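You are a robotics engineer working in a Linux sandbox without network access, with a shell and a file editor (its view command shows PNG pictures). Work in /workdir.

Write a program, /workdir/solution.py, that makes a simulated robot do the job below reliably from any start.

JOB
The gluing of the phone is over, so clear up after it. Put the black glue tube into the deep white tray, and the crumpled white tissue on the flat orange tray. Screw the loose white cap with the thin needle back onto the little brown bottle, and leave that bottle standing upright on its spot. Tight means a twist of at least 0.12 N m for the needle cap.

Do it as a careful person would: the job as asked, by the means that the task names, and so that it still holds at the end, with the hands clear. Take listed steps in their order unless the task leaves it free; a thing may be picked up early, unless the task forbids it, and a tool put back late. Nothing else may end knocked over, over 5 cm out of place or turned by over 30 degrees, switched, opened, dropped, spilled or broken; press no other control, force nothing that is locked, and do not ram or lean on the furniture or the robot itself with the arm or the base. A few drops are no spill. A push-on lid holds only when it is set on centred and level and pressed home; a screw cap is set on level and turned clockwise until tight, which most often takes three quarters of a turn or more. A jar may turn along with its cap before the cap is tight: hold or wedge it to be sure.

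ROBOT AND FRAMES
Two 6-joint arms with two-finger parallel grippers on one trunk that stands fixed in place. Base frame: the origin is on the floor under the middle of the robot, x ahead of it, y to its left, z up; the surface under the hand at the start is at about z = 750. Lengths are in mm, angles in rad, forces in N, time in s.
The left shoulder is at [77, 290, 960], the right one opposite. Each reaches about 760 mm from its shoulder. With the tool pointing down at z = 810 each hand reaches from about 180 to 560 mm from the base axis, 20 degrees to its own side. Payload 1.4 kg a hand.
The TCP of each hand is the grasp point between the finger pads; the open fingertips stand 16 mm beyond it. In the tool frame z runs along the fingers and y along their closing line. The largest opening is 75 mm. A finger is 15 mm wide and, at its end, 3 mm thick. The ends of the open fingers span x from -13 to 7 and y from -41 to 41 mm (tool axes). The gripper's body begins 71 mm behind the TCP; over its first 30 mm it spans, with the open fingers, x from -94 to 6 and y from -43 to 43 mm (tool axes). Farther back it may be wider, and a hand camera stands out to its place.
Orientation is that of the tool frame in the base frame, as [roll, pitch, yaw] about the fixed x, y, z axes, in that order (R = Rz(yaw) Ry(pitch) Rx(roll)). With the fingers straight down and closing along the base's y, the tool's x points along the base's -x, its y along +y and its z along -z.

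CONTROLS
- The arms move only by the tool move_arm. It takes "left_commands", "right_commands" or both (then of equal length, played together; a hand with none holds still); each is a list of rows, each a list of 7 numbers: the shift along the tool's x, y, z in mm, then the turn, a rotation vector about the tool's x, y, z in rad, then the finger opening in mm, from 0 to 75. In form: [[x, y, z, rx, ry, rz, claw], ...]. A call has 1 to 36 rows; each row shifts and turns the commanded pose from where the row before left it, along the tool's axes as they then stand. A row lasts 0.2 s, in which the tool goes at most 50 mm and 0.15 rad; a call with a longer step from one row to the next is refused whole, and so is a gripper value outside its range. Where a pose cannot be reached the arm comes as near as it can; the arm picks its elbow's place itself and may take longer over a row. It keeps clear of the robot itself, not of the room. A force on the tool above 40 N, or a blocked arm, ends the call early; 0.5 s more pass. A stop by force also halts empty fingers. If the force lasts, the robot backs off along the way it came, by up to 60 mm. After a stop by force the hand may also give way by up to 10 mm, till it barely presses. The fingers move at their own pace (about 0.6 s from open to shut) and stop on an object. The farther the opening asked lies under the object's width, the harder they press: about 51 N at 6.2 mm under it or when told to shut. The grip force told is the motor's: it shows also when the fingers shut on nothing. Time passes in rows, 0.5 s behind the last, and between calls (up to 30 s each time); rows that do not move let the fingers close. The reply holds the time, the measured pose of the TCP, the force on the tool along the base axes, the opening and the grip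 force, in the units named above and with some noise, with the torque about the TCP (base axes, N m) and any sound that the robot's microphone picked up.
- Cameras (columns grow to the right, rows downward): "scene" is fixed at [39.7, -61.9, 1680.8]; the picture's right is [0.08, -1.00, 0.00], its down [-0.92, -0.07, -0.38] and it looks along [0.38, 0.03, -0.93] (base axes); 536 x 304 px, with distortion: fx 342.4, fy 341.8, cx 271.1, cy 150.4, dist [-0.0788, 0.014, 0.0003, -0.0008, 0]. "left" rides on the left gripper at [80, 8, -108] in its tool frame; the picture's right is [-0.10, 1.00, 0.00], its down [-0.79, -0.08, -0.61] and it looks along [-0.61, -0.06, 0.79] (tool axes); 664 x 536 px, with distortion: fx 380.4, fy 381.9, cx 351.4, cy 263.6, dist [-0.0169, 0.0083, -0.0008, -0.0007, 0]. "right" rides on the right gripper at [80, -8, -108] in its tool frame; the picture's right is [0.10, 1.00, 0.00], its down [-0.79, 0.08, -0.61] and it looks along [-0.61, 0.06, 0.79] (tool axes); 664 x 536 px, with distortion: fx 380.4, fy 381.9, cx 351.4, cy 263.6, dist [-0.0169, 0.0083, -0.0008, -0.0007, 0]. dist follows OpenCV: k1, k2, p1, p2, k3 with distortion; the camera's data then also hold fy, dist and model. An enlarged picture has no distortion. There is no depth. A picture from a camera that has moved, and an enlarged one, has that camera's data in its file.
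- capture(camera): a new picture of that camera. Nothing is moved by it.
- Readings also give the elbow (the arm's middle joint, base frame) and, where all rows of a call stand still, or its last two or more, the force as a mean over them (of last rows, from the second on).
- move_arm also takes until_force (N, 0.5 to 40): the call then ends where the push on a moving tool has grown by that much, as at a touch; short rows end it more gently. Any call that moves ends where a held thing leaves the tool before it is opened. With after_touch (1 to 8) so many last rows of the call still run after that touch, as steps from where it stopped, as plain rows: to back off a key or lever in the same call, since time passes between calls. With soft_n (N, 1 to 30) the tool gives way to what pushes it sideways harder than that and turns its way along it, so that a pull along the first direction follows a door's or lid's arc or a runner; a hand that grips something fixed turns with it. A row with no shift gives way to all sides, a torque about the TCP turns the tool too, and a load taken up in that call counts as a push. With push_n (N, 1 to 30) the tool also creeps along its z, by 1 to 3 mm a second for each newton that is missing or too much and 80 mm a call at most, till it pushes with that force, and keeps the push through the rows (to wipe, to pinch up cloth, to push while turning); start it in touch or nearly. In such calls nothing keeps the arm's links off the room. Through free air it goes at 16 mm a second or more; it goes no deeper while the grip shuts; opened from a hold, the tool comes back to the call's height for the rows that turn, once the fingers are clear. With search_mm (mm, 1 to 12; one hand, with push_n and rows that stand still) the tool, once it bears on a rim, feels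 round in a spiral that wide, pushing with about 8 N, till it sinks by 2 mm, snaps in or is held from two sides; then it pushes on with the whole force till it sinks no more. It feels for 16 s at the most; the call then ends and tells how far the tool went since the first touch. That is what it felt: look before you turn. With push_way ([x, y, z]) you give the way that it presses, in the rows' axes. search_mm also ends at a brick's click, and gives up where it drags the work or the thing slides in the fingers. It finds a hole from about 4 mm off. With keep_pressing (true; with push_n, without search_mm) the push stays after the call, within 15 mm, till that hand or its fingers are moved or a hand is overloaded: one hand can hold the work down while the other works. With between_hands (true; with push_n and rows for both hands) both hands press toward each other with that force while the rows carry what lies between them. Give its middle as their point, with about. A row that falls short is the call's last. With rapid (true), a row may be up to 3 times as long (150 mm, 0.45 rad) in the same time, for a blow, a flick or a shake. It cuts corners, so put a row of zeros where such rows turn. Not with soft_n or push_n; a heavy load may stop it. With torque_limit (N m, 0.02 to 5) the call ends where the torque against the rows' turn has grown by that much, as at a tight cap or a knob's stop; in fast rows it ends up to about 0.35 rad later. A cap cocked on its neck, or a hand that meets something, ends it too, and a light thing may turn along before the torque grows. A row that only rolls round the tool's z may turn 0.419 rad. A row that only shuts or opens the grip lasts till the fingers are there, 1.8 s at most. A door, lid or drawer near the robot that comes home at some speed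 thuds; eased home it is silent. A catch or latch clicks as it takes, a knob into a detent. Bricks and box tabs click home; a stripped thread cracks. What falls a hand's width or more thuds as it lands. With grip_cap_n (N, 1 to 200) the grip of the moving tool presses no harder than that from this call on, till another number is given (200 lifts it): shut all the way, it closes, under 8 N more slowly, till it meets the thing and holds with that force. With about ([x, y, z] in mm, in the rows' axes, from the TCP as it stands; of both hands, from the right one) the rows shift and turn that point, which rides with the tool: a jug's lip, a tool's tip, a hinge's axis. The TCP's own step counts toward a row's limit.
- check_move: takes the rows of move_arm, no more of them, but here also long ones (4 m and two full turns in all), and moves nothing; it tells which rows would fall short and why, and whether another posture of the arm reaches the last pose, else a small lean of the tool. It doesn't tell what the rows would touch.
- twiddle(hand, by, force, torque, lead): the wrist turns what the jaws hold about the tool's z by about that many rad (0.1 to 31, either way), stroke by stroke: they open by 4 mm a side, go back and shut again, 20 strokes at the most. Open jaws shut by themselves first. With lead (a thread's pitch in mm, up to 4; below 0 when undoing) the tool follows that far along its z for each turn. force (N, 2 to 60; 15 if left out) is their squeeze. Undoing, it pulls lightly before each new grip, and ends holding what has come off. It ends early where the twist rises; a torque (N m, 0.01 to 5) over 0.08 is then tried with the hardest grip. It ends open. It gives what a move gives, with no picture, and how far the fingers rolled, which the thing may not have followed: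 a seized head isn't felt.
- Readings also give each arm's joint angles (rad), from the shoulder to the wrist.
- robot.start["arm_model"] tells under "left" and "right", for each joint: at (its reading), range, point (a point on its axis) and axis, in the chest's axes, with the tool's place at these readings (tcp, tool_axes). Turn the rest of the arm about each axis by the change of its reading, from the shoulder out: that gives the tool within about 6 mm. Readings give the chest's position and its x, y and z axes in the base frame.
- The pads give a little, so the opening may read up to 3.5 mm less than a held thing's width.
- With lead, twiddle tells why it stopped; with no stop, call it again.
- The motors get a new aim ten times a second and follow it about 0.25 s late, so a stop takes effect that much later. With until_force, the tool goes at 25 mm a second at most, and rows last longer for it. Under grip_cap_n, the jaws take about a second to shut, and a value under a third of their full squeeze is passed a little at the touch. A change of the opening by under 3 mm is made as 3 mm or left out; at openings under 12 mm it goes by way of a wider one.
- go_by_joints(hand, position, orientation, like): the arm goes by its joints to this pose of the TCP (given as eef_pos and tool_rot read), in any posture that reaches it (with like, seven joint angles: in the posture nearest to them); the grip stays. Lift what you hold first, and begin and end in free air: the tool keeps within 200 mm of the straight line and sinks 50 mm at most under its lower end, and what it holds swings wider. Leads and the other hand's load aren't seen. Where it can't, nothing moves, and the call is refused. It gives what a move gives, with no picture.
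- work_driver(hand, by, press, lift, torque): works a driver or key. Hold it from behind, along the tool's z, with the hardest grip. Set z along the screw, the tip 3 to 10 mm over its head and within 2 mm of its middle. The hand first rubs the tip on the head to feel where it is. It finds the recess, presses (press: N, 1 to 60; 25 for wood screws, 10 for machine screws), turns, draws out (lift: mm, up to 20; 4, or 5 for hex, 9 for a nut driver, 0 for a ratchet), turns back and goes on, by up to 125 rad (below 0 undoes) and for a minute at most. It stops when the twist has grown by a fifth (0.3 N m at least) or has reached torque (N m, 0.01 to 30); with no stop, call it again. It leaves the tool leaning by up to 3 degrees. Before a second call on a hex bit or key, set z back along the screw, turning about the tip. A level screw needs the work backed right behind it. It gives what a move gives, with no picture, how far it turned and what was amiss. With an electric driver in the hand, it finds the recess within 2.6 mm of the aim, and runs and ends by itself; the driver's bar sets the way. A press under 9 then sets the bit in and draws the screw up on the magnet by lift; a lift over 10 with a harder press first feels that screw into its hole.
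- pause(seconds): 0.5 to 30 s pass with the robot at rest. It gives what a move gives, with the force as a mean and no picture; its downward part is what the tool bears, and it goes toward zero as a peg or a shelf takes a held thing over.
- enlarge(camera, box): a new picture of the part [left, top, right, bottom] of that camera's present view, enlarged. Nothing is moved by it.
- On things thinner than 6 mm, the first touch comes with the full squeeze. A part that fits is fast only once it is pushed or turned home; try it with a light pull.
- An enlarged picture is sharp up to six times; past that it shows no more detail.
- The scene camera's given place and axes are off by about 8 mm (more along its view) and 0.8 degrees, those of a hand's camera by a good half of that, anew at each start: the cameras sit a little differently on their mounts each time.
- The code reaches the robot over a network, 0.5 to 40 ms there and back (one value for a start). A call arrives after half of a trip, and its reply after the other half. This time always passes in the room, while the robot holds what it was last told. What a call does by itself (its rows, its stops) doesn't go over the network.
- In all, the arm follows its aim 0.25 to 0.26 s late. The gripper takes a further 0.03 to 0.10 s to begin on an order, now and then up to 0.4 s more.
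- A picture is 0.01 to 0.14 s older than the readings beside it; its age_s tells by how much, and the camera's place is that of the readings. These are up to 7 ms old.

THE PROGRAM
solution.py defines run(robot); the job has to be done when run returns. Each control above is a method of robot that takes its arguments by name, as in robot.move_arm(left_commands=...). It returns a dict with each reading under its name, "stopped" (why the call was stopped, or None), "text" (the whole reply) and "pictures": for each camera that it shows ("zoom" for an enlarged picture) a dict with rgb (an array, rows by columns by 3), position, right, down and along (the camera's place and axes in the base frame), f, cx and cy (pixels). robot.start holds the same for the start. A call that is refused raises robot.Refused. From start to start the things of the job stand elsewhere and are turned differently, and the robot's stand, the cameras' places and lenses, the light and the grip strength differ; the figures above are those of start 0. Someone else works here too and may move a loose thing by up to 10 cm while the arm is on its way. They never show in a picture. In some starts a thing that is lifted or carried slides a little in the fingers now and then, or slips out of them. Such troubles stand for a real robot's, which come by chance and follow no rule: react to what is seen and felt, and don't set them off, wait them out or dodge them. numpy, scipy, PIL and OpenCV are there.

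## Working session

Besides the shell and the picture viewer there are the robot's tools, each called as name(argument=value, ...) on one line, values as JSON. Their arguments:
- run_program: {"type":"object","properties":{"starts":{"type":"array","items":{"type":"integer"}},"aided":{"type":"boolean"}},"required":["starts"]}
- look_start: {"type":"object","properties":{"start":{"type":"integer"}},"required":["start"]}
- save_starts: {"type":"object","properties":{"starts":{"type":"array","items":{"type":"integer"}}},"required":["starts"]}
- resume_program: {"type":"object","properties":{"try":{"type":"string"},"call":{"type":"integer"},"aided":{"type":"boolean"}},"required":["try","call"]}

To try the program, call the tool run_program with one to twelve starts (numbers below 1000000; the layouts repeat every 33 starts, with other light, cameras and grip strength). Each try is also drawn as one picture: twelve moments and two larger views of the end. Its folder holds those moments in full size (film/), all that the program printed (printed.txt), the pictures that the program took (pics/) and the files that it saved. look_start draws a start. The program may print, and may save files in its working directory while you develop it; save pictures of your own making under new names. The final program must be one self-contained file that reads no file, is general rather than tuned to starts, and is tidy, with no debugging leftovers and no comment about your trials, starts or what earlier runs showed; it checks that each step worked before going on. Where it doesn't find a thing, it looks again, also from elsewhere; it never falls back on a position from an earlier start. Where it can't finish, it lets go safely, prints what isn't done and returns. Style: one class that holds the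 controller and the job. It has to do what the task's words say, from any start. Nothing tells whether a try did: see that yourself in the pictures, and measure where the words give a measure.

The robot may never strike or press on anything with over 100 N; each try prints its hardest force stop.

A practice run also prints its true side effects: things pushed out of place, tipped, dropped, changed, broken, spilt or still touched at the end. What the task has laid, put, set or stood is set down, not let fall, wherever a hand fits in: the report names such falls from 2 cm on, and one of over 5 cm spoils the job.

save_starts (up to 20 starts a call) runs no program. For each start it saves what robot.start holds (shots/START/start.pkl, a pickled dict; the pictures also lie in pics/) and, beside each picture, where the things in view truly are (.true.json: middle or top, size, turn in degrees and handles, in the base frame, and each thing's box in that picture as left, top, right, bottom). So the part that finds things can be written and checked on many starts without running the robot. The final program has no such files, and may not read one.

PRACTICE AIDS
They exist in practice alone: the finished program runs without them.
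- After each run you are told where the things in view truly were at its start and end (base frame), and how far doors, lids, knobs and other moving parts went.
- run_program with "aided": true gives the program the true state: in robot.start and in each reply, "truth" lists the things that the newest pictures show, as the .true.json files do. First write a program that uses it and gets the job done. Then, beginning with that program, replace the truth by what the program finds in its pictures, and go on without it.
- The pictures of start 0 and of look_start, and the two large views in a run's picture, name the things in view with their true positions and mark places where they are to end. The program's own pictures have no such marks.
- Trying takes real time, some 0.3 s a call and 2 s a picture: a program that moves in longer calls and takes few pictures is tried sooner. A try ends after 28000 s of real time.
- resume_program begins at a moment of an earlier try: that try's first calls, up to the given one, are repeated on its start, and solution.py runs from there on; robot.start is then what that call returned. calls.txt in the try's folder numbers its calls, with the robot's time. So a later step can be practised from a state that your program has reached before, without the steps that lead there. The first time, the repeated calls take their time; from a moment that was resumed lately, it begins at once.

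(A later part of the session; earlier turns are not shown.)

```bash
cd /workdir; python3 -c "
import json,pickle,glob
for s in range(33):
    th={}
    for c in ['scene','left','right']:
        for t in json.load(open(f'shots/{s}/pics/000_{c}.true.json'))['things']:
            if t['name']!='lid': th[t['name']]=t
    d=pickle.load(open(f'shots/{s}/start.pkl','rb'))
    o=[]
    for n in ['black glue tube','white tray','crumpled tissue','silicone parts tray','needle bottle','needle cap']:
        t=th.get(n)
        o.append('%s %s'%([int(v) for v in (t.get('centre') or t.get('top'))[:2]],t.get('yaw','')) if t else None)
    p=d['pictures']['scene']
    print(s,*o,'|',p['position'].round(),p['rgb'].shape[:2],p['f'],d['pictures']['left']['f'],d['pictures']['left']['rgb'].shape[:2])
"
python3 -c "
from PIL import Image
ims=[Image.open(f'/workdir/shots/{s}/pics/000_scene.png') for s in range(33)]
W=Image.new('RGB',(536*3,304*4))
for k in range(3):
    W=Image.new('RGB',(536*3,304*4))
    for i,im in enumerate(ims[k*12:k*12+12]): W.paste(im.resize((536,304)),((i%3)*536,(i//3)*304))
    W.save(f'/workdir/pics/sc{k}.png')
"
```

```text
0 [321, 116] -154.0 [521, 33] 90.0 [262, 240]  [238, -104] 30.0 [347, -251] 59.0 [345, -63] 93.0 | [  40.  -62. 1681.] (304, 536) 342.4 380.4 (536, 664)
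1 [321, 116] -154.0 [521, 33] 90.0 [262, 240]  [214, -76] 171.0 [343, -160] 62.0 [345, -63] 93.0 | [   0.   54. 1693.] (304, 536) 349.6 380.4 (536, 664)
2 [321, 66] -154.0 [521, -17] 90.0 [262, 190]  [246, -201] -117.0 [398, -204] -90.0 [345, -113] 93.0 | [ 136.  122. 1748.] (304, 536) 342.7 380.4 (536, 664)
3 [592, 137] 161.0 [654, -38] -139.0 [638, 267]  [442, 196] 65.0 [337, -150] -89.0 [482, -6] 48.0 | [ 525. -340. 2059.] (304, 536) 382.4 380.4 (536, 664)
4 [321, 66] -154.0 [521, -17] 90.0 [262, 190]  [247, -123] -74.0 [341, -183] -114.0 [345, -113] 93.0 | [  82. -153. 2052.] (304, 536) 382.4 380.4 (536, 664)
5 [592, 137] 161.0 [675, -62] 45.0 [638, 267]  [397, 155] 53.0 [405, -115] 105.0 [482, -6] 48.0 | [ 563. -109. 1713.] (304, 536) 336.1 380.4 (536, 664)
6 [321, 116] -154.0 [521, 33] 90.0 [262, 240]  [221, -124] 159.0 [359, -195] -25.0 [345, -63] 93.0 | [ 561.   92. 1676.] (304, 536) 311.2 380.4 (536, 664)
7 [321, 116] -154.0 [521, 33] 90.0 [262, 240]  [216, -92] 170.0 [403, -183] -121.0 [345, -63] 93.0 | [  66. -131. 1695.] (304, 536) 285.9 380.4 (536, 664)
8 [371, 66] -154.0 [554, 0] 85.0 [312, 190]  [268, -106] 115.0 [413, -270] -70.0 [395, -113] 93.0 | [ 513.  213. 1733.] (304, 536) 382.4 380.4 (536, 664)
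9 [321, 166] -154.0 [521, 83] 90.0 [262, 290]  [239, -16] 15.0 [392, -113] 102.0 [345, -13] 93.0 | [  31. -120. 1660.] (304, 536) 298.3 380.4 (536, 664)
10 [321, 116] -154.0 [515, 52] -90.0 [262, 240]  [217, -22] -79.0 [378, -182] 32.0 [345, -63] 93.0 | [  41.  -42. 1694.] (304, 536) 360.8 380.4 (536, 664)
11 [321, 116] -154.0 [497, 38] -93.0 [262, 240]  [247, -14] -89.0 [318, -214] -35.0 [345, -63] 93.0 | [  56. -184. 1657.] (304, 536) 304.3 380.4 (536, 664)
12 [321, 116] -154.0 [521, 33] 90.0 [262, 240]  [220, -74] -138.0 [270, -188] 50.0 [345, -63] 93.0 | [ 177.  -82. 1722.] (304, 536) 301.8 380.4 (536, 664)
13 [592, 137] 161.0 [653, -34] 42.0 [638, 267]  [371, 114] -70.0 [372, -120] -56.0 [482, -6] 48.0 | [ 699.  -69. 1692.] (304, 536) 327.1 380.4 (536, 664)
14 [321, 116] -154.0 [521, 33] 90.0 [262, 240]  [253, -156] 7.0 [409, 1] -96.0 [345, -63] 93.0 | [ 315. -314. 2075.] (304, 536) 382.4 380.4 (536, 664)
15 [321, 116] -154.0 [521, 33] 90.0 [262, 240]  [186, -142] 38.0 [294, -232] -129.0 [345, -63] 93.0 | [ -35.  -16. 2079.] (304, 536) 382.4 380.4 (536, 664)
16 [321, 116] -154.0 [521, 33] 90.0 [262, 240]  [250, -50] -55.0 [285, -171] -108.0 [345, -63] 93.0 | [  47.   16. 1686.] (304, 536) 336.6 380.4 (536, 664)
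17 [321, 116] -154.0 [521, 33] 90.0 [262, 240]  [225, -111] 125.0 [364, -144] 59.0 [345, -63] 93.0 | [  98.  -45. 1712.] (304, 536) 273.4 380.4 (536, 664)
18 [321, 116] -154.0 [521, 33] 90.0 [262, 240]  [218, -124] 134.0 [407, -189] -124.0 [345, -63] 93.0 | [ 582.   50. 2042.] (304, 536) 382.4 380.4 (536, 664)
19 [371, 116] -154.0 [556, 54] 97.0 [312, 240]  [265, -85] 116.0 [440, -193] 42.0 [395, -63] 93.0 | [ 643.  103. 2032.] (304, 536) 382.4 380.4 (536, 664)
20 [592, 137] 161.0 [675, -62] 45.0 [638, 267]  [374, 115] 167.0 [391, -56] 89.0 [482, -6] 48.0 | [ 484.  -91. 1712.] (304, 536) 336.8 380.4 (536, 664)
21 [321, 166] -154.0 [521, 83] 90.0 [262, 290]  [232, 28] 147.0 [409, -128] -6.0 [345, -13] 93.0 | [ 221. -212. 1676.] (304, 536) 382.4 380.4 (536, 664)
22 [592, 137] 161.0 [675, -62] 45.0 [638, 267]  [320, 68] 76.0 [452, -67] -6.0 [482, -6] 48.0 | [ 641.   84. 1748.] (304, 536) 266.4 380.4 (536, 664)
23 [592, 138] 161.0 [675, -62] 45.0 [638, 268]  [339, 95] -44.0 [424, -33] -175.0 [482, -5] 48.0 | [ 642.   83. 1734.] (304, 536) 315.5 380.4 (536, 664)
24 [321, 116] -154.0 [474, 44] 90.0 [262, 240]  [227, -117] -52.0 [378, -221] 34.0 [345, -63] 93.0 | [  11.  174. 1734.] (304, 536) 382.4 380.4 (536, 664)
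25 [321, 116] -154.0 [488, 44] 93.0 [262, 240]  [232, -94] 8.0 [397, -187] -25.0 [345, -63] 93.0 | [ 593.  -26. 2017.] (304, 536) 382.4 380.4 (536, 664)
26 [321, 116] -154.0 [521, 33] 90.0 [262, 240]  [215, -91] -75.0 [336, -137] -32.0 [345, -63] 93.0 | [  73. -179. 2053.] (304, 536) 382.4 380.4 (536, 664)
27 [321, 116] -154.0 [521, 33] 90.0 [262, 240]  [185, -75] 18.0 [284, -195] 49.0 [345, -63] 93.0 | [ 179.   58. 1743.] (304, 536) 382.4 380.4 (536, 664)
28 [321, 166] -154.0 [521, 83] 90.0 [262, 290]  [233, -65] -177.0 [377, -233] -51.0 [345, -13] 93.0 | [ 181. -284. 1654.] (304, 536) 370.9 380.4 (536, 664)
29 [321, 116] -154.0 [521, 33] 90.0 [262, 240]  [232, -111] 119.0 [344, -130] -25.0 [345, -63] 93.0 | [ 147.   24. 2075.] (304, 536) 382.4 380.4 (536, 664)
30 [321, 116] -154.0 [521, 33] 90.0 [262, 240]  [209, -70] 164.0 [331, -231] -61.0 [345, -63] 93.0 | [  89.  -62. 1712.] (304, 536) 272.8 380.4 (536, 664)
31 [321, 66] -154.0 [521, -17] 90.0 [262, 190]  [241, -92] -134.0 [351, -295] 88.0 [345, -113] 93.0 | [ 190. -108. 1712.] (304, 536) 382.4 380.4 (536, 664)
32 [321, 116] -154.0 [521, 33] 90.0 [262, 240]  [269, -127] -81.0 [387, -182] -148.0 [345, -63] 93.0 | [  40.  -94. 2029.] (304, 536) 382.4 380.4 (536, 664)
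```

View /workdir/pics/sc0.png

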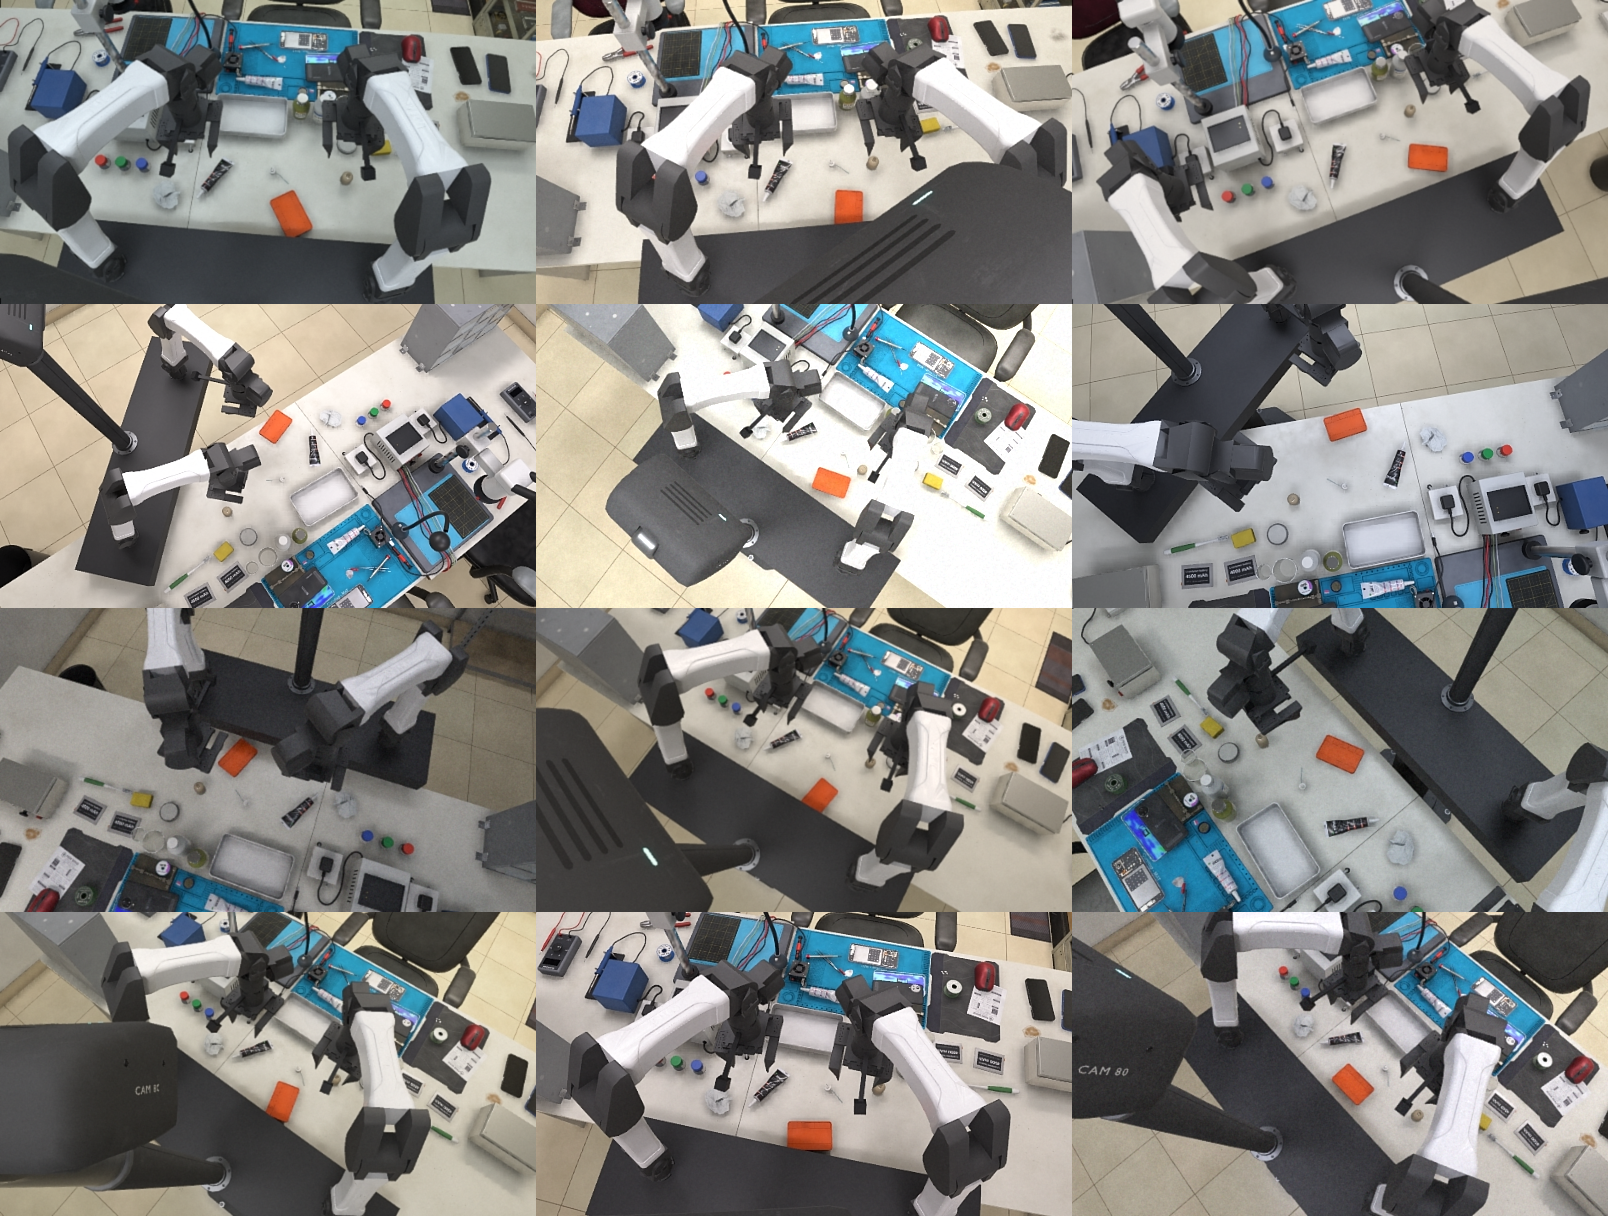

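```bash
cd /workdir; cat > solution.py <<'EOF'
import numpy as np
from scipy.spatial.transform import Rotation as Rot
from PIL import Image
def run(robot):
    r = robot.start
    def rows(r, side, p, R, op=75):
        p0=np.array(r[side+'_eef_pos']); R0=Rot.from_euler('xyz',r[side+'_tool_rot'])
        rv=(R0.inv()*R).as_rotvec()
        n=int(max(np.linalg.norm(p-p0)/40,np.linalg.norm(rv)/0.12,1))+1
        out=[];Rc=R0
        for i in range(n):
            out.append([*Rc.inv().apply((p-p0)/n),*(rv/n),op]); Rc=Rc*Rot.from_rotvec(rv/n)
        return out
    D=Rot.from_euler('xyz',[np.pi,0,np.pi])
    r=robot.move_arm(right_commands=rows(r,'right',np.array([345,-80,860.]),D)); print(r['text']); print(r['pictures'].keys())
    r=robot.capture(camera='right'); print(r['text']); print(r.keys())
    r=robot.enlarge(camera='right',box=[250,100,450,300]); print(r['text']); print({k:(v if k!='rgb' else v.shape) for k,v in r['pictures']['zoom'].items()})
    r=robot.move_arm(right_commands=rows(r,'right',np.array([345,-63,830.]),D)); print(r['text'])
    r=robot.capture(camera='right')
    r=robot.enlarge(camera='right',box=[250,100,450,300])
    r=robot.move_arm(right_commands=rows(r,'right',np.array([340,-251,860.]),D)); print(r['text'])
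    r=robot.capture(camera='right')
    r=robot.enlarge(camera='right',box=[250,130,450,330])
    r=robot.move_arm(left_commands=rows(r,'left',np.array([300,160,860.]),D)); print(r['text'])
    r=robot.capture(camera='left')
EOF
```

```text
(no output)
```

run_program(starts=[0], aided=true)

```text
start 0: the program crashed; ended at 2 s after 3 calls; force stops 0; side effects: none; picture: runs/003_start0/film.png
truly, at the start (base frame, mm): black glue tube middle [321.0, 116.0, 760.0], turned -154.0 degrees; white tray top [521.0, 33.0, 753.0], turned 90.0 degrees; crumpled tissue middle [262.0, 240.0, 758.0]; silicone parts tray middle [238.0, -104.0, 755.0], turned 30.0 degrees; needle bottle middle [347.0, -251.0, 774.0], turned 59.0 degrees; cap of the black glue tube middle [270.0, 146.0, 766.0], turned -154.0 degrees; lid middle [538.0, -173.0, 860.0], turned -90.0 degrees; power supply plug middle [455.0, 225.0, 783.0], turned 90.0 degrees; alcohol pad tin middle [455.0, -255.0, 757.0], turned 90.0 degrees; needle cap middle [345.0, -63.0, 763.0], turned 93.0 degrees; lid middle [340.0, 320.0, 782.0], turned 90.0 degrees; alcohol bottle middle [538.0, -173.0, 806.0], turned -90.0 degrees; lid middle [552.0, -114.0, 831.0], turned -90.0 degrees; cleaning sponge middle [450.0, -350.0, 761.0]; solder paste jar middle [340.0, 320.0, 767.0], turned 90.0 degrees; big plastic cup middle [550.0, -239.0, 785.0], turned 90.0 degrees
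truly, at the end (base frame, mm): black glue tube middle [321.0, 116.0, 760.0], turned -154.0 degrees; white tray top [521.0, 33.0, 753.0], turned 90.0 degrees; crumpled tissue middle [262.0, 240.0, 758.0]; silicone parts tray middle [238.0, -104.0, 755.0], turned 30.0 degrees; needle bottle middle [347.0, -251.0, 774.0], turned 59.0 degrees; needle cap middle [345.0, -63.0, 763.0], turned 93.0 degrees; cap of the black glue tube middle [270.0, 146.0, 766.0], turned -154.0 degrees; lid middle [538.0, -173.0, 860.0], turned -90.0 degrees; alcohol bottle middle [538.0, -173.0, 806.0], turned -90.0 degrees; flux bottle middle [552.0, -114.0, 791.0], turned -90.0 degrees; alcohol pad tin middle [455.0, -255.0, 757.0], turned 90.0 degrees; white tray middle [521.0, 33.0, 766.0], turned 90.0 degrees; power supply plug middle [455.0, 225.0, 783.0], turned 90.0 degrees; big plastic cup middle [550.0, -239.0, 785.0], turned 90.0 degrees; lid middle [340.0, 320.0, 782.0], turned 90.0 degrees; solder paste jar middle [340.0, 320.0, 767.0], turned 90.0 degrees
t: 1.6
left_eef_pos: [311.1, 126.5, 972.6]
left_tool_rot: [3.14, 0.009, -3.14]
left_ft_force: [-1.4, -0.8, 0.6]
left_torque: [-0.02, 0.01, -0.01]
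left_opening: 74.9
left_gripper_force: 0.0
left_joint angles: [0.534, 0.264, 0.0, 1.555, 1.318, 1.578, 0.536]
left_elbow: [136.0, 255.2, 1214.8]
right_eef_pos: [342.1, -82.9, 861.5]
right_tool_rot: [3.136, -0.002, -3.134]
right_ft_force: [-5.1, -4.1, -0.8]
right_torque: [-0.01, 0.06, 0.09]
right_opening: 74.9
right_gripper_force: 0.0
right_joint angles: [0.586, 0.532, 0.0, 1.623, 0.983, 1.566, 0.579]
right_elbow: [188.0, -215.0, 1186.8]
right joints allow a turn about the tool's z of: [1.396, -2.793]
chest position: [0.2, 0.1, 959.9]
chest axes: [[1.0, 0.0, 0.0], [0.0, 1.0, 0.0], [0.0, 0.0, 1.0]]
dict_keys([])
taken
dict_keys(['stopped', 'text', 'taken', 'truth', 'pictures'])
2.68 times; it has an f, cx and cy of its own
{'position': array([262.6, -92.8, 969.5]), 'right': array([-0.1049,  0.9945,  0.0059]), 'down': array([0.7862, 0.0793, 0.6129]), 'along': array([ 0.609 ,  0.0689, -0.7902]), 'f': 1021.2, 'cx': 335.5, 'cy': 438.7, 'age_s': 0.055, 'rgb': (536, 664, 3)}
Traceback (most recent call last):
  File "solution.py", line 18, in run
    r=robot.move_arm(right_commands=rows(r,'right',np.array([345,-63,830.]),D)); print(r['text'])
                                    ~~~~^^^^^^^^^^^^^^^^^^^^^^^^^^^^^^^^^^^^^^
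  File "solution.py", line 7, in rows
    p0=np.array(r[side+'_eef_pos']); R0=Rot.from_euler('xyz',r[side+'_tool_rot'])
                ~^^^^^^^^^^^^^^^^^
KeyError: 'right_eef_pos'
```

```bash
cd /workdir; cat > solution.py <<'EOF'
import numpy as np
from scipy.spatial.transform import Rotation as Rot
from PIL import Image
def run(robot):
    r = robot.start
    def rows(r, side, p, R, op=75):
        p0=np.array(r[side+'_eef_pos']); R0=Rot.from_euler('xyz',r[side+'_tool_rot'])
        rv=(R0.inv()*R).as_rotvec()
        n=int(max(np.linalg.norm(p-p0)/40,np.linalg.norm(rv)/0.12,1))+1
        out=[];Rc=R0
        for i in range(n):
            out.append([*Rc.inv().apply((p-p0)/n),*(rv/n),op]); Rc=Rc*Rot.from_rotvec(rv/n)
        return out
    D=Rot.from_euler('xyz',[np.pi,0,np.pi])
    r=robot.move_arm(right_commands=rows(r,'right',np.array([345,-63,830.]),D)); print(r['text'])
    q=robot.capture(camera='right'); print(q['truth'])
    robot.enlarge(camera='right',box=[250,130,450,330])
    r=robot.move_arm(right_commands=rows(r,'right',np.array([365,-63,800.]),D)); print(r['text'])
    q=robot.capture(camera='right')
    robot.enlarge(camera='right',box=[250,100,450,300])
    r=robot.move_arm(right_commands=rows(r,'right',np.array([345,-63,860.]),D)); print(r['text'])
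    r=robot.move_arm(right_commands=rows(r,'right',np.array([340,-251,860.]),D)); print(r['text'])
    robot.capture(camera='right')
    robot.enlarge(camera='right',box=[250,130,450,330])
    r=robot.move_arm(right_commands=rows(r,'right',np.array([300,-251,830.]),D)); print(r['text'])
    robot.capture(camera='right')
    r=robot.move_arm(left_commands=rows(r,'left',np.array([300,160,860.]),D)); print(r['text'])
    robot.capture(camera='left')
    r=robot.move_arm(left_commands=rows(r,'left',np.array([262,240,830.]),D)); print(r['text'])
    robot.capture(camera='left')
    r=robot.move_arm(left_commands=rows(r,'left',np.array([262,240,830.]),D,0)+[[0]*7]*3); print(r['text'])
    robot.capture(camera='left')
EOF
```

```text
(no output)
```

run_program(starts=[0], aided=true)

```text
start 0: the program ran to its end; ended at 10 s after 18 calls; force stops 0; side effects: none; picture: runs/004_start0/film.png
truly, at the start (base frame, mm): black glue tube middle [321.0, 116.0, 760.0], turned -154.0 degrees; white tray top [521.0, 33.0, 753.0], turned 90.0 degrees; crumpled tissue middle [262.0, 240.0, 758.0]; silicone parts tray middle [238.0, -104.0, 755.0], turned 30.0 degrees; needle bottle middle [347.0, -251.0, 774.0], turned 59.0 degrees; cap of the black glue tube middle [270.0, 146.0, 766.0], turned -154.0 degrees; lid middle [538.0, -173.0, 860.0], turned -90.0 degrees; power supply plug middle [455.0, 225.0, 783.0], turned 90.0 degrees; alcohol pad tin middle [455.0, -255.0, 757.0], turned 90.0 degrees; needle cap middle [345.0, -63.0, 763.0], turned 93.0 degrees; lid middle [340.0, 320.0, 782.0], turned 90.0 degrees; alcohol bottle middle [538.0, -173.0, 806.0], turned -90.0 degrees; lid middle [552.0, -114.0, 831.0], turned -90.0 degrees;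 cleaning sponge middle [450.0, -350.0, 761.0]; solder paste jar middle [340.0, 320.0, 767.0], turned 90.0 degrees; big plastic cup middle [550.0, -239.0, 785.0], turned 90.0 degrees
truly, at the end (base frame, mm): black glue tube middle [321.0, 116.0, 760.0], turned -154.0 degrees; white tray top [521.0, 33.0, 753.0], turned 90.0 degrees; crumpled tissue middle [262.0, 240.0, 758.0]; silicone parts tray middle [238.0, -104.0, 755.0], turned 30.0 degrees; needle bottle middle [343.0, -189.0, 774.0], turned 62.0 degrees; cap of the black glue tube middle [270.0, 146.0, 766.0], turned -154.0 degrees; lid middle [340.0, 320.0, 782.0], turned 90.0 degrees; solder paste jar middle [340.0, 320.0, 767.0], turned 90.0 degrees; lid middle [340.0, 380.0, 782.0], turned 90.0 degrees; alcohol pad tin middle [455.0, -255.0, 757.0], turned 90.0 degrees; solder mask jar middle [340.0, 380.0, 767.0], turned 90.0 degrees; power supply plug middle [455.0, 225.0, 783.0], turned 90.0 degrees; lid middle [340.0, 440.0, 782.0], turned 90.0 degrees; needle cap middle [345.0, -63.0, 763.0], turned 93.0 degrees; tip cleaner jar middle [340.0, 440.0, 767.0], turned 90.0 degrees; power supply mains cord middle [481.0, 270.0, 763.0]
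 [141.9, -286.2, 1216.0]
right joints allow a turn about the tool's z of: [1.92, -2.269]
chest position: [0.2, 0.1, 959.9]
chest axes: [[1.0, 0.0, 0.0], [0.0, 1.0, 0.0], [0.0, 0.0, 1.0]]
t: 7.3
left_eef_pos: [301.3, 158.0, 863.9]
left_tool_rot: [-3.14, 0.014, -3.14]
left_ft_force: [-0.4, -1.5, 3.6]
left_torque: [0.08, 0.06, 0.05]
left_opening: 74.9
left_gripper_force: 0.2
left_joint angles: [0.464, 0.264, 0.0, 2.0, 0.866, 1.574, 0.464]
left_elbow: [138.9, 260.1, 1215.1]
right_eef_pos: [301.0, -252.0, 829.8]
right_tool_rot: [-3.137, 0.004, -3.138]
right_ft_force: [2.2, -0.6, -0.4]
right_torque: [-0.05, 0.0, 0.05]
right_opening: 74.9
right_gripper_force: 0.1
right_joint angles: [0.171, 0.241, 0.0, 2.187, 0.71, 1.578, 0.168]
right_elbow: [141.9, -286.2, 1216.0]
left joints allow a turn about the tool's z of: [2.618, -1.571]
chest position: [0.2, 0.1, 959.9]
chest axes: [[1.0, 0.0, 0.0], [0.0, 1.0, 0.0], [0.0, 0.0, 1.0]]
t: 8.4
left_eef_pos: [262.4, 242.3, 825.6]
left_tool_rot: [3.129, -0.021, 3.138]
left_ft_force: [3.5, -1.5, -0.5]
left_torque: [0.04, 0.04, 0.05]
left_opening: 74.9
left_gripper_force: 0.2
left_joint angles: [0.236, 0.154, 0.0, 2.325, 0.686, 1.578, 0.23]
left_elbow: [119.0, 286.0, 1221.2]
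right_eef_pos: [301.0, -251.9, 829.8]
right_tool_rot: [-3.137, 0.004, -3.138]
right_ft_force: [3.6, -0.5, -1.1]
right_torque: [-0.06, 0.06, 0.02]
right_opening: 74.9
right_gripper_force: 0.2
right_joint angles: [0.171, 0.241, 0.0, 2.189, 0.71, 1.578, 0.168]
right_elbow: [141.9, -286.2, 1216.0]
left joints allow a turn about the tool's z of: [2.443, -1.92]
chest position: [0.2, 0.1, 959.9]
chest axes: [[1.0, 0.0, 0.0], [0.0, 1.0, 0.0], [0.0, 0.0, 1.0]]
t: 10.0
left_eef_pos: [262.0, 240.3, 830.1]
left_tool_rot: [-3.137, 0.002, 3.141]
left_ft_force: [1.7, -0.9, -0.5]
left_mean force: [2.93, -1.31, -0.43]
left_torque: [0.07, 0.01, -0.01]
left_opening: 0.0
left_gripper_force: 37.4
left_joint angles: [0.234, 0.117, 0.0, 2.339, 0.682, 1.566, 0.236]
left_elbow: [109.1, 287.8, 1222.2]
right_eef_pos: [300.9, -251.9, 829.8]
right_tool_rot: [-3.137, 0.004, -3.138]
right_ft_force: [3.7, 0.4, 0.5]
right_mean force: [2.79, -0.07, -0.88]
right_torque: [-0.06, 0.0, 0.02]
right_opening: 74.9
right_gripper_force: 0.1
right_joint angles: [0.171, 0.241, 0.0, 2.189, 0.71, 1.578, 0.168]
right_elbow: [141.9, -286.2, 1216.0]
left joints allow a turn about the tool's z of: [2.443, -1.92]
chest position: [0.2, 0.1, 959.9]
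chest axes: [[1.0, 0.0, 0.0], [0.0, 1.0, 0.0], [0.0, 0.0, 1.0]]
```

```bash
cd /workdir; ls runs/004_start0 runs/004_start0/*/; cat runs/004_start0/calls.txt | cut -c1-200; cd runs/004_start0/pics; python3 -c "
from PIL import Image
import glob
f=sorted(x for x in glob.glob('*.png') if not x.startswith('000'))
print(f)
W=Image.new('RGB',(664*3,536*2))
for i,x in enumerate(f[:6]): W.paste(Image.open(x),((i%3)*664,(i//3)*536))
W.save('/workdir/pics/a.png')
W=Image.new('RGB',(664*2,536*2))
for i,x in enumerate(f[6:10]): W.paste(Image.open(x),((i%2)*664,(i//2)*536))
W.save('/workdir/pics/b.png')
"
```

```text
runs/004_start0:
calls.txt
film
film.png
pics
printed.txt
solution.py

runs/004_start0/film/:
00_0s.png
01_0s.png
02_0s.png
03_5s.png
04_5s.png
05_5s.png
06_5s.png
07_5s.png
08_5s.png
09_10s.png
10_10s.png
11_10s.png

runs/004_start0/pics/:
000_left.json
000_left.png
000_right.json
000_right.png
000_scene.json
000_scene.png
002_right.json
002_right.png
003_zoom.json
003_zoom.png
005_right.json
005_right.png
006_zoom.json
006_zoom.png
010_right.json
010_right.png
011_zoom.json
011_zoom.png
013_right.json
013_right.png
015_left.json
015_left.png
017_left.json
017_left.png
019_left.json
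019_left.png
1 1.8 s move_arm
2 1.8 s capture
3 1.8 s enlarge
4 2.7 s move_arm
5 2.7 s capture
6 2.8 s enlarge
7 3.7 s move_arm
8 5.2 s move_arm
9 5.2 s capture
10 5.2 s enlarge
11 6.2 s move_arm
12 6.2 s capture
13 7.3 s move_arm
14 7.3 s capture
15 8.4 s move_arm
16 8.4 s capture
17 10.0 s move_arm
18 10.0 s capture
['002_right.png', '003_zoom.png', '005_right.png', '006_zoom.png', '010_right.png', '011_zoom.png', '013_right.png', '015_left.png', '017_left.png', '019_left.png']
```

View /workdir/pics/a.png

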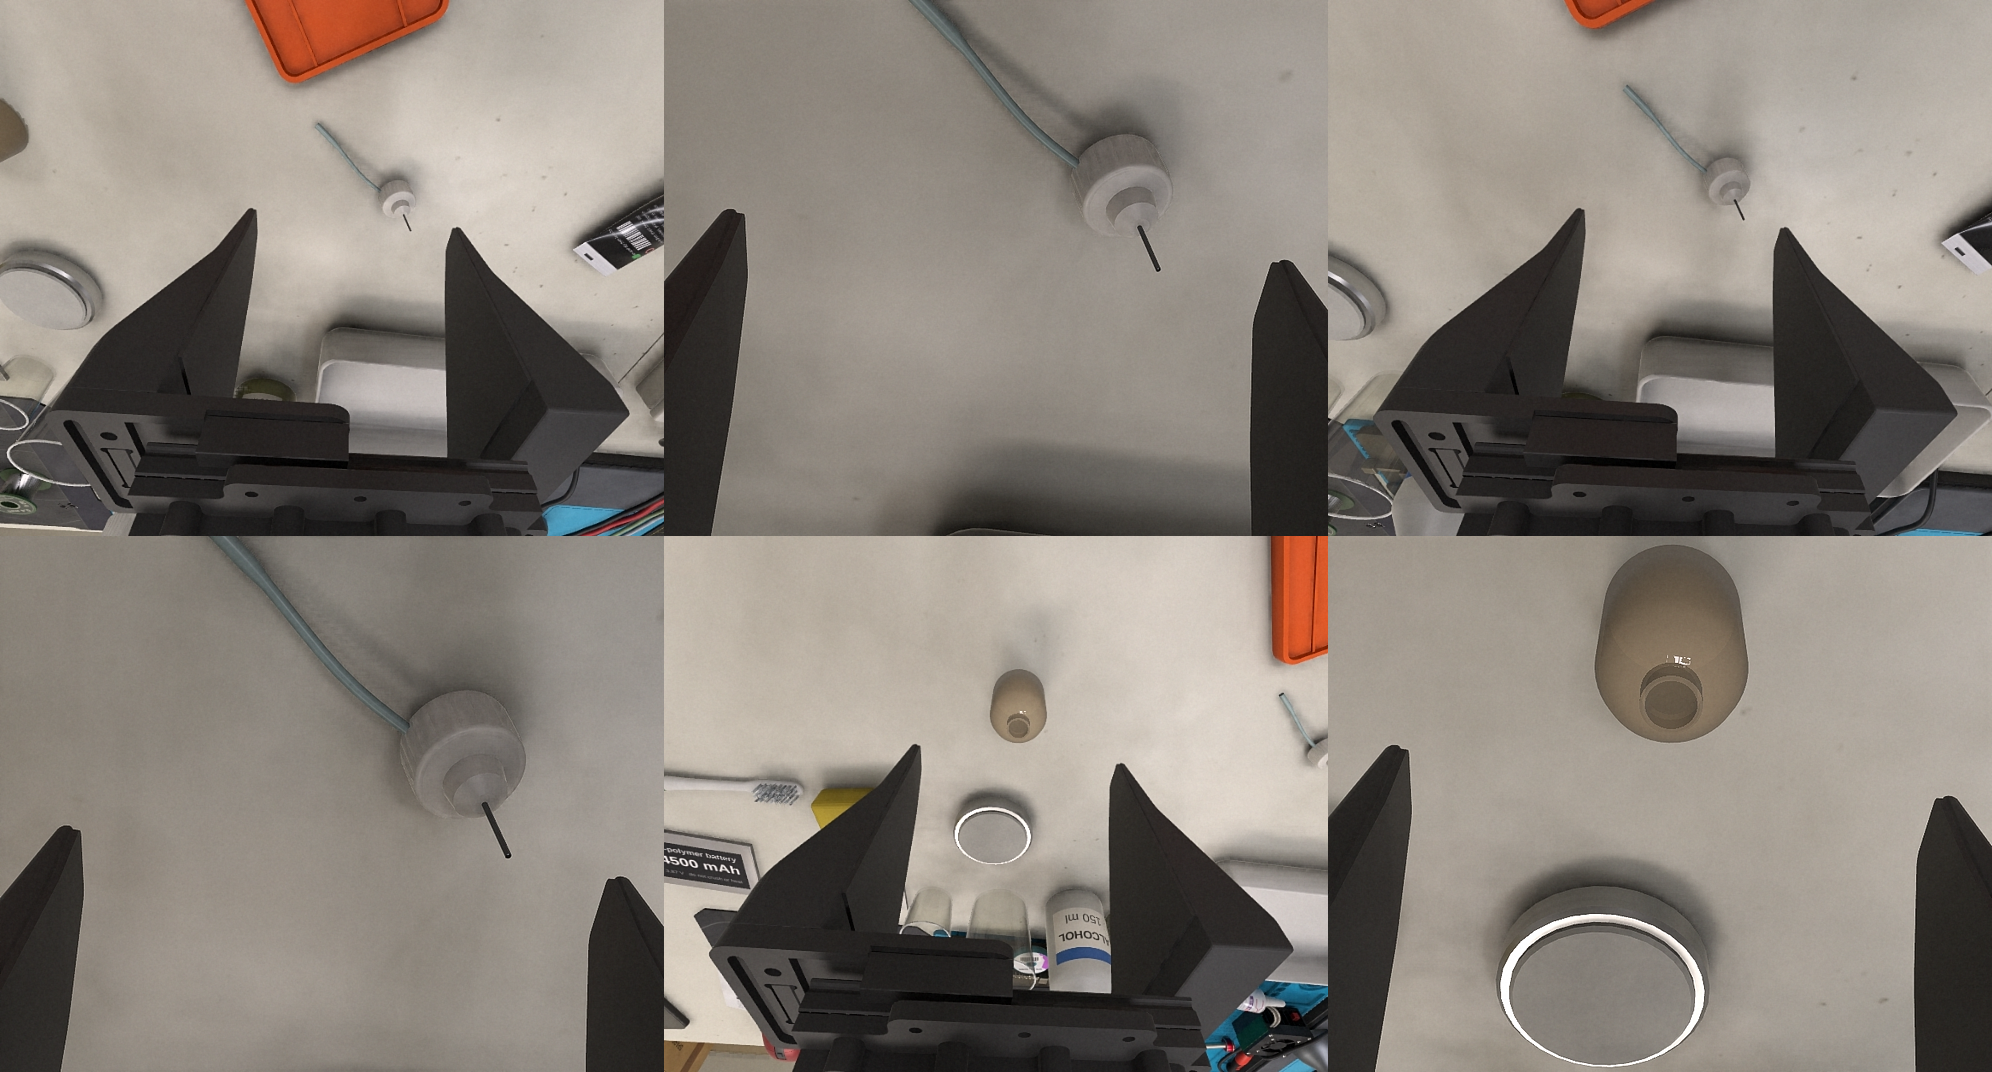

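View /workdir/pics/b.png

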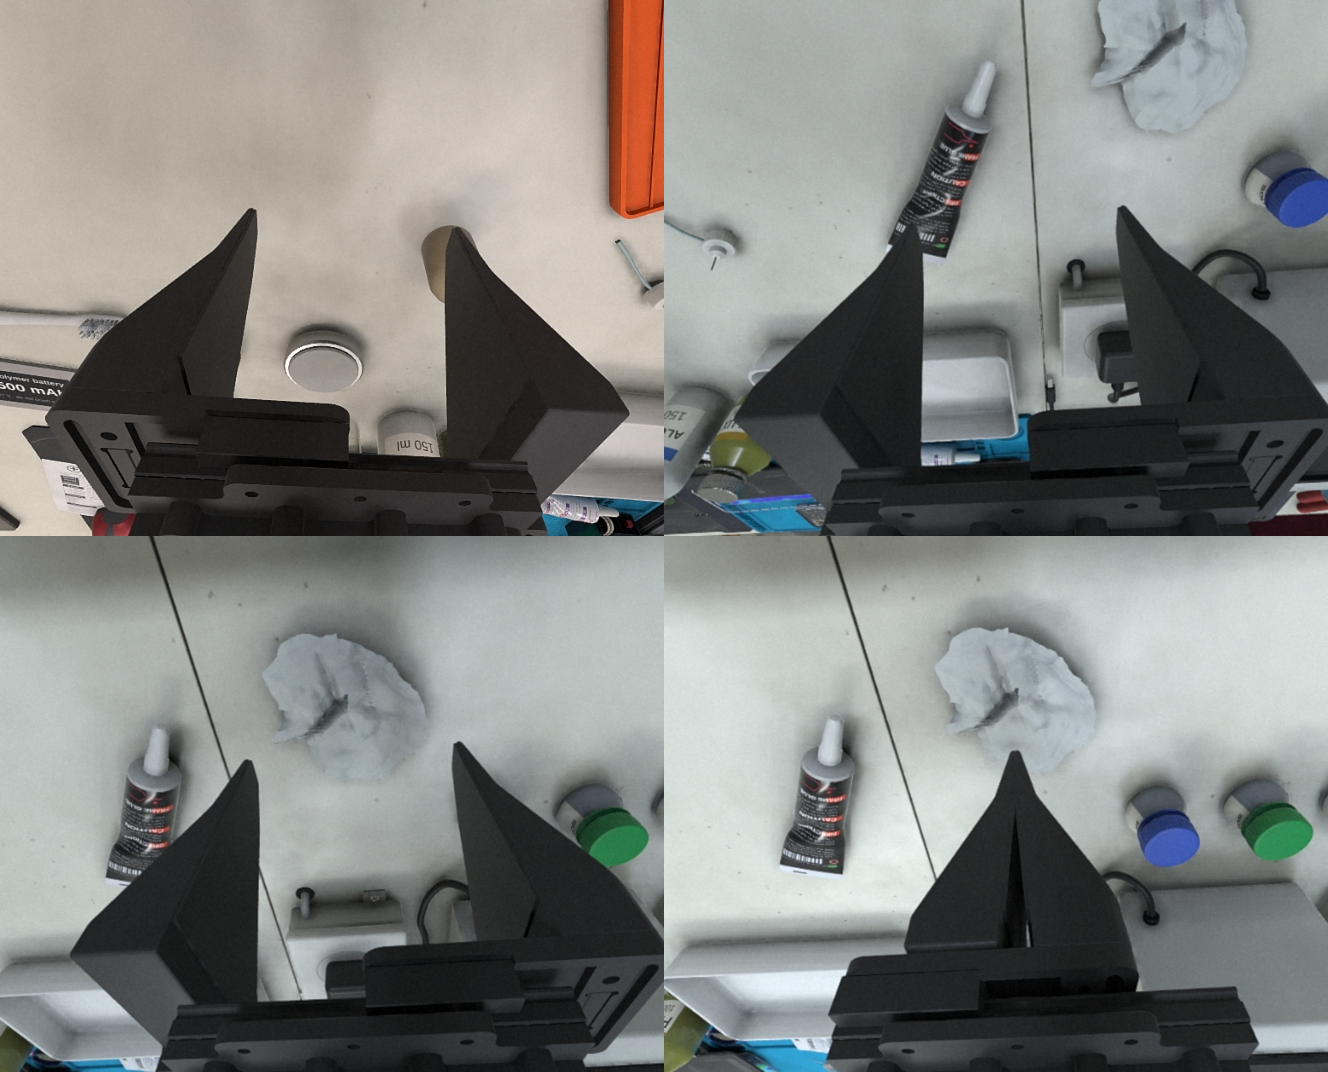

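```bash
cd /workdir; python3 -c "import torch" 2>&1 | tail -1; pip list 2>/dev/null | head -40; cat > /workdir/an1.py <<'EOF'
import json,pickle,numpy as np,cv2
from scipy.optimize import least_squares
from scipy.spatial.transform import Rotation as Rot
def proj(p,X,dx=np.zeros(6)):
    R=np.array([p['right'],p['down'],p['along']]).T
    R=Rot.from_rotvec(dx[:3]).as_matrix()@R
    c=(np.array(X)-p['position']-dx[3:])@R
    x=c[:,:2]/c[:,2:]; r2=(x**2).sum(1,keepdims=True); k=p['dist']
    x=x*(1+k[0]*r2+k[1]*r2*r2)
    return x*[p['f'],p['fy']]+[p['cx'],p['cy']]
for s in range(0,33,2):
    d=pickle.load(open(f'shots/{s}/start.pkl','rb'))
    for c in ['left','right']:
        p=d['pictures'][c]
        T=[t for t in json.load(open(f'shots/{s}/pics/000_{c}.true.json'))['things'] if 'box' in t and 'centre' in t and t['name'] in ('needle bottle','lid','alcohol pad tin','solder paste jar','cap of the black glue tube','cleaning sponge','needle cap','crumpled tissue','solder mask jar','tip cleaner jar','black glue tube')]
        T=[t for t in T if t['box'][0]>1 and t['box'][1]>1 and t['box'][2]<662]
        if len(T)<2: continue
        X=np.array([t['centre'] for t in T]); U=np.array([[(t['box'][0]+t['box'][2])/2,(t['box'][1]+t['box'][3])/2] for t in T])
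        f=lambda x:np.r_[(proj(p,X,x)-U).ravel()/2,x[3:]/5]
        r=least_squares(f,np.zeros(6),loss='soft_l1')
        print(s,c,len(T),'raw px',np.median(proj(p,X)-U,0).round(1),'rot deg',np.degrees(r.x[:3]).round(1),'t',r.x[3:].round(1),'res',np.median(np.abs(r.fun[:-3]*2)).round(1))
EOF
python3 an1.py
```

```text
ModuleNotFoundError: No module named 'torch'
0 left 6 raw px [11.3 -1.3] rot deg [1.  0.3 0.8] t [2.3 0.  0.7] res 1.9
0 right 6 raw px [ 3.  -3.1] rot deg [-0.5  0.9  1.9] t [ 2.3 -2.   2. ] res 0.5
2 left 5 raw px [-9.7  9.3] rot deg [-0.7 -2.2 -2. ] t [ 0.2 -1.  -3.7] res 1.4
2 right 5 raw px [-1.7 -6.6] rot deg [-0.1  1.2 -1. ] t [ 2.6  2.4 -0.1] res 1.0
4 left 7 raw px [27.3 -7.5] rot deg [ 3.8 -0.  -3.2] t [  1.2   8.8 -10.3] res 1.6
4 right 5 raw px [-9.2  9.2] rot deg [ 1.2 -0.2 -4.1] t [-2.   1.7 12.3] res 0.9
6 left 8 raw px [21.1  3.4] rot deg [ 2.5 -0.8  0.9] t [ 2.4 -1.3 -7. ] res 1.1
6 right 6 raw px [-2.6  5.3] rot deg [ 1.4 -0.7 -2.6] t [-1.   1.5  3.8] res 0.4
8 left 7 raw px [-5.8 -5.6] rot deg [ 1.1 -0.5 -3.5] t [-1.7  1.4  0.8] res 1.8
8 right 5 raw px [-9.3 -3.6] rot deg [-0.9  1.2 -0.8] t [ 6.  -0.6 -1.7] res 0.8
10 left 8 raw px [-0.7 -4.9] rot deg [-2.2  0.6  2. ] t [-6.7  7.2  7.1] res 2.0
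10 right 5 raw px [-3.6 14.5] rot deg [-0.2 -1.7 -1. ] t [ 5.3  2.  -2. ] res 1.2
12 left 7 raw px [ 33.8 -26.2] rot deg [2.8 4.  2.6] t [11.7  4.1 -3.3] res 1.9
12 right 5 raw px [ 3. 19.] rot deg [ 0.3 -2.5  0.3] t [ 1.5  1.4 -0.8] res 0.5
14 left 7 raw px [-0.4  0.4] rot deg [-0.1 -0.9  0.8] t [-6.2 -3.1  8.1] res 2.2
14 right 4 raw px [25.8  3.6] rot deg [ 1.4 -1.9  5.3] t [ 0.1  0.4 -0.2] res 1.3
16 left 6 raw px [-13.7  14.7] rot deg [-1.7 -1.7 -0.5] t [ 0.7  0.6 -2.3] res 1.3
16 right 5 raw px [8.5 0.9] rot deg [-0.9  0.7  3.8] t [ 8.2 -5.6 -2.3] res 1.5
18 left 5 raw px [11.9 -3.8] rot deg [ 2.2 -0.3 -1. ] t [ 1.7 -0.  -3.1] res 1.3
18 right 6 raw px [-13.5  -3.5] rot deg [-5.   1.9  4.1] t [12.8 -1.  -2.4] res 1.0
20 left 6 raw px [-7.4 10.9] rot deg [ 0.7 -1.2 -2.1] t [-3.1 -0.1  6.4] res 2.5
20 right 4 raw px [-14.7  -0. ] rot deg [-0.2 -0.1 -3.6] t [-1.1  1.7  1.4] res 1.3
22 right 7 raw px [-2.5 -6.1] rot deg [-0.9  1.7 -2.4] t [12.3 11.4 -3.7] res 1.0
24 left 6 raw px [17.9 22.9] rot deg [ 2.8 -4.5 -1.5] t [-1.4  1.1 -0.5] res 3.0
24 right 5 raw px [-29.8  -3.7] rot deg [-2.   0.5 -4.4] t [0.6 1.  2.4] res 0.7
26 left 5 raw px [-23.9  12. ] rot deg [-3.1 -0.1  0.3] t [-2.9  3.6 10.7] res 1.0
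26 right 6 raw px [ -5.9 -11.7] rot deg [-2.9  1.2  4.7] t [-0.7 -3.2  2.3] res 0.8
28 left 4 raw px [-5.   5.4] rot deg [-1.9 -0.2  1.8] t [ 0.2  1.7 -1. ] res 1.3
28 right 6 raw px [1.4 1.1] rot deg [-1.1  0.1  2.3] t [1.8 0.  0.9] res 0.5
30 left 6 raw px [-13.1  -0.7] rot deg [-0.3 -0.5 -2.5] t [0.9 1.6 1.8] res 1.1
30 right 6 raw px [ 7.7 11.4] rot deg [ 2.1 -1.5 -1.1] t [-0.2 -1.4  0.4] res 0.5
32 left 5 raw px [-20.3  19.9] rot deg [-3.5 -0.2  1.3] t [-0.6  3.6  5. ] res 0.7
32 right 6 raw px [8.3 0.6] rot deg [0.2 0.7 1.9] t [-1.9 -1.   9.6] res 0.5
```

```bash
mkdir -p /workdir/dev; cd /workdir; cat > dev/base.py <<'EOF'
import numpy as np, pickle, cv2
from scipy.spatial.transform import Rotation as Rot
np.set_printoptions(precision=2,suppress=True,linewidth=150)
def tool(yaw=0.,pitch=0.,roll=0.):
    "yaw: heading of the camera's view; pitch>0 fingers forward"
    return Rot.from_euler('ZYX',[yaw,-pitch,roll],degrees=True).as_matrix()@np.diag([-1.,1,-1])
class Dev:
    def __init__(s,robot):
        s.robot=robot; s.r=dict(robot.start); s.log=[]
        s.cmd={h:s.pose(h) for h in('left','right')}
        s.op={h:min(75,s.r[h+'_opening']+.1) for h in('left','right')}
    def pose(s,h): return np.array(s.r[h+'_eef_pos'],float),Rot.from_euler('xyz',s.r[h+'_tool_rot']).as_matrix()
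    def upd(s,r): s.r.update(r); return r
    def rows(s,h,p,R,op,step=40,turn=.12,n=None):
        p0,R0=s.cmd[h]; rv=Rot.from_matrix(R0.T@R).as_rotvec()
        n=n or int(max(np.linalg.norm(p-p0)/step,np.linalg.norm(rv)/turn))+1
        out=[];Rc=R0
        for i in range(n):
            out.append([*map(float,Rc.T@(p-p0)/n),*map(float,rv/n),op]); Rc=Rc@Rot.from_rotvec(rv/n).as_matrix()
        return out
    def go(s,h,p=None,R=None,op=None,step=40,turn=.12,hold=0,**kw):
        p=s.cmd[h][0] if p is None else np.array(p,float); R=s.cmd[h][1] if R is None else R
        if op is not None: s.op[h]=op
        rows=s.rows(h,p,R,s.op[h],step,turn)+[[0]*6+[s.op[h]]]*hold
        for i in range(0,len(rows),36):
            r=s.upd(s.robot.move_arm(**{h+'_commands':rows[i:i+36]},**kw))
            if r['stopped']: break
        s.cmd[h]=s.pose(h) if r['stopped'] else (p,R)
        if r['stopped']: print('  stopped:',r['stopped'])
        return r
    def say(s,h,tag=''):
        p,R=s.pose(h); r=s.r
        print(tag,h,'p',p,'dp',p-s.cmd[h][0],'drot',np.degrees(Rot.from_matrix(R@s.cmd[h][1].T).as_rotvec()),'F',r[h+'_ft_force'],'T',r[h+'_torque'],'op',r[h+'_opening'],r[h+'_gripper_force'])
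    def snap(s,c,box=None,tag=''):
        r=s.robot.capture(camera=c) if box is None else s.robot.enlarge(camera=c,box=[int(b) for b in box])
        p=r['pictures'][c if box is None else 'zoom']
        s.log.append(dict(tag=tag,cam=c,pic=p,box=box,state={k:v for k,v in s.r.items() if k not in('pictures','text')},truth=r.get('truth')))
        return p
    def zoom_at(s,c,X,half=60,tag=''):
        p=s.snap(c,tag=tag); u=project(p,X)
        u=np.clip(u,[half,half],[p['rgb'].shape[1]-half,p['rgb'].shape[0]-half])
        return s.snap(c,[u[0]-half,u[1]-half,u[0]+half,u[1]+half],tag)
    def truth(s,name):
        t=s.r['truth']; t=t['things'] if isinstance(t,dict) else t
        return [x for x in t if x['name']==name][0]
    def save(s): pickle.dump(s.log,open('log.pkl','wb'))
def project(p,X):
    c=(np.array(X,float)-p['position'])@np.array([p['right'],p['down'],p['along']]).T
    x=c[...,:2]/c[...,2:]
    if 'dist' in p:
        r2=(x**2).sum(-1,keepdims=True); k=p['dist']; x=x*(1+k[0]*r2+k[1]*r2*r2)
    return x*[p['f'],p.get('fy',p['f'])]+[p['cx'],p['cy']]
EOF
cat > dev/mk.sh <<'EOF'
#!/bin/bash
cat /workdir/dev/base.py "$@" > /workdir/solution.py
EOF
chmod +x dev/mk.sh
cat > dev/sheet.py <<'EOF'
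import sys,glob
from PIL import Image
# sheet.py out cols scale files...
out,cols,sc=sys.argv[1],int(sys.argv[2]),float(sys.argv[3]); fs=sys.argv[4:]
w,h=int(664*sc),int(536*sc)
W=Image.new('RGB',(w*cols,h*((len(fs)+cols-1)//cols)))
for i,f in enumerate(fs):
    im=Image.open(f); k=min(w/im.width,h/im.height); W.paste(im.resize((int(im.width*k),int(im.height*k)),Image.LANCZOS),((i%cols)*w,(i//cols)*h))
W.save(out)
EOF
cat > dev/e2.py <<'EOF'
def run(robot):
    d=Dev(robot)
    cap=np.array([358,-48,762.]); bot=np.array([347,-251,778.])
    d.go('right',[300,-300,950],tool(0))
    for yaw in(-41,-80):
        a=np.radians(yaw); f=np.array([np.cos(a),np.sin(a),0])
        d.go('left',cap-f*20+[0,0,100],tool(yaw,30))
        d.go('left',cap-f*10+[0,0,52],tool(yaw,42)); d.say('left')
        d.zoom_at('left',cap,75)
    d.go('left',[330,150,950],tool(0))
    for yaw,pit,dz in((49,42,52),(30,-25,70)):
        a=np.radians(yaw); f=np.array([np.cos(a),np.sin(a),0])
        d.go('right',cap+[0,0,120],tool(yaw,pit))
        d.go('right',cap+[0,0,dz],tool(yaw,pit)); d.say('right')
        d.zoom_at('right',cap,75)
    d.go('right',cap+[0,0,150],tool(20,0))
    d.go('right',bot+[0,0,150],tool(0,0))
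    r=d.upd(robot.capture(camera='right')); bot=np.array(d.truth('needle bottle')['centre'])
    d.go('right',bot+[0,0,80],tool(0,0))
    r=d.upd(robot.capture(camera='right')); bot=np.array(d.truth('needle bottle')['centre']); print(bot)
    d.zoom_at('right',bot,75)
    d.go('right',bot+[-10,0,55],tool(20,45)); d.say('right')
    d.zoom_at('right',bot,90)
    d.save()
EOF
dev/mk.sh dev/e2.py
```

```text
(no output)
```

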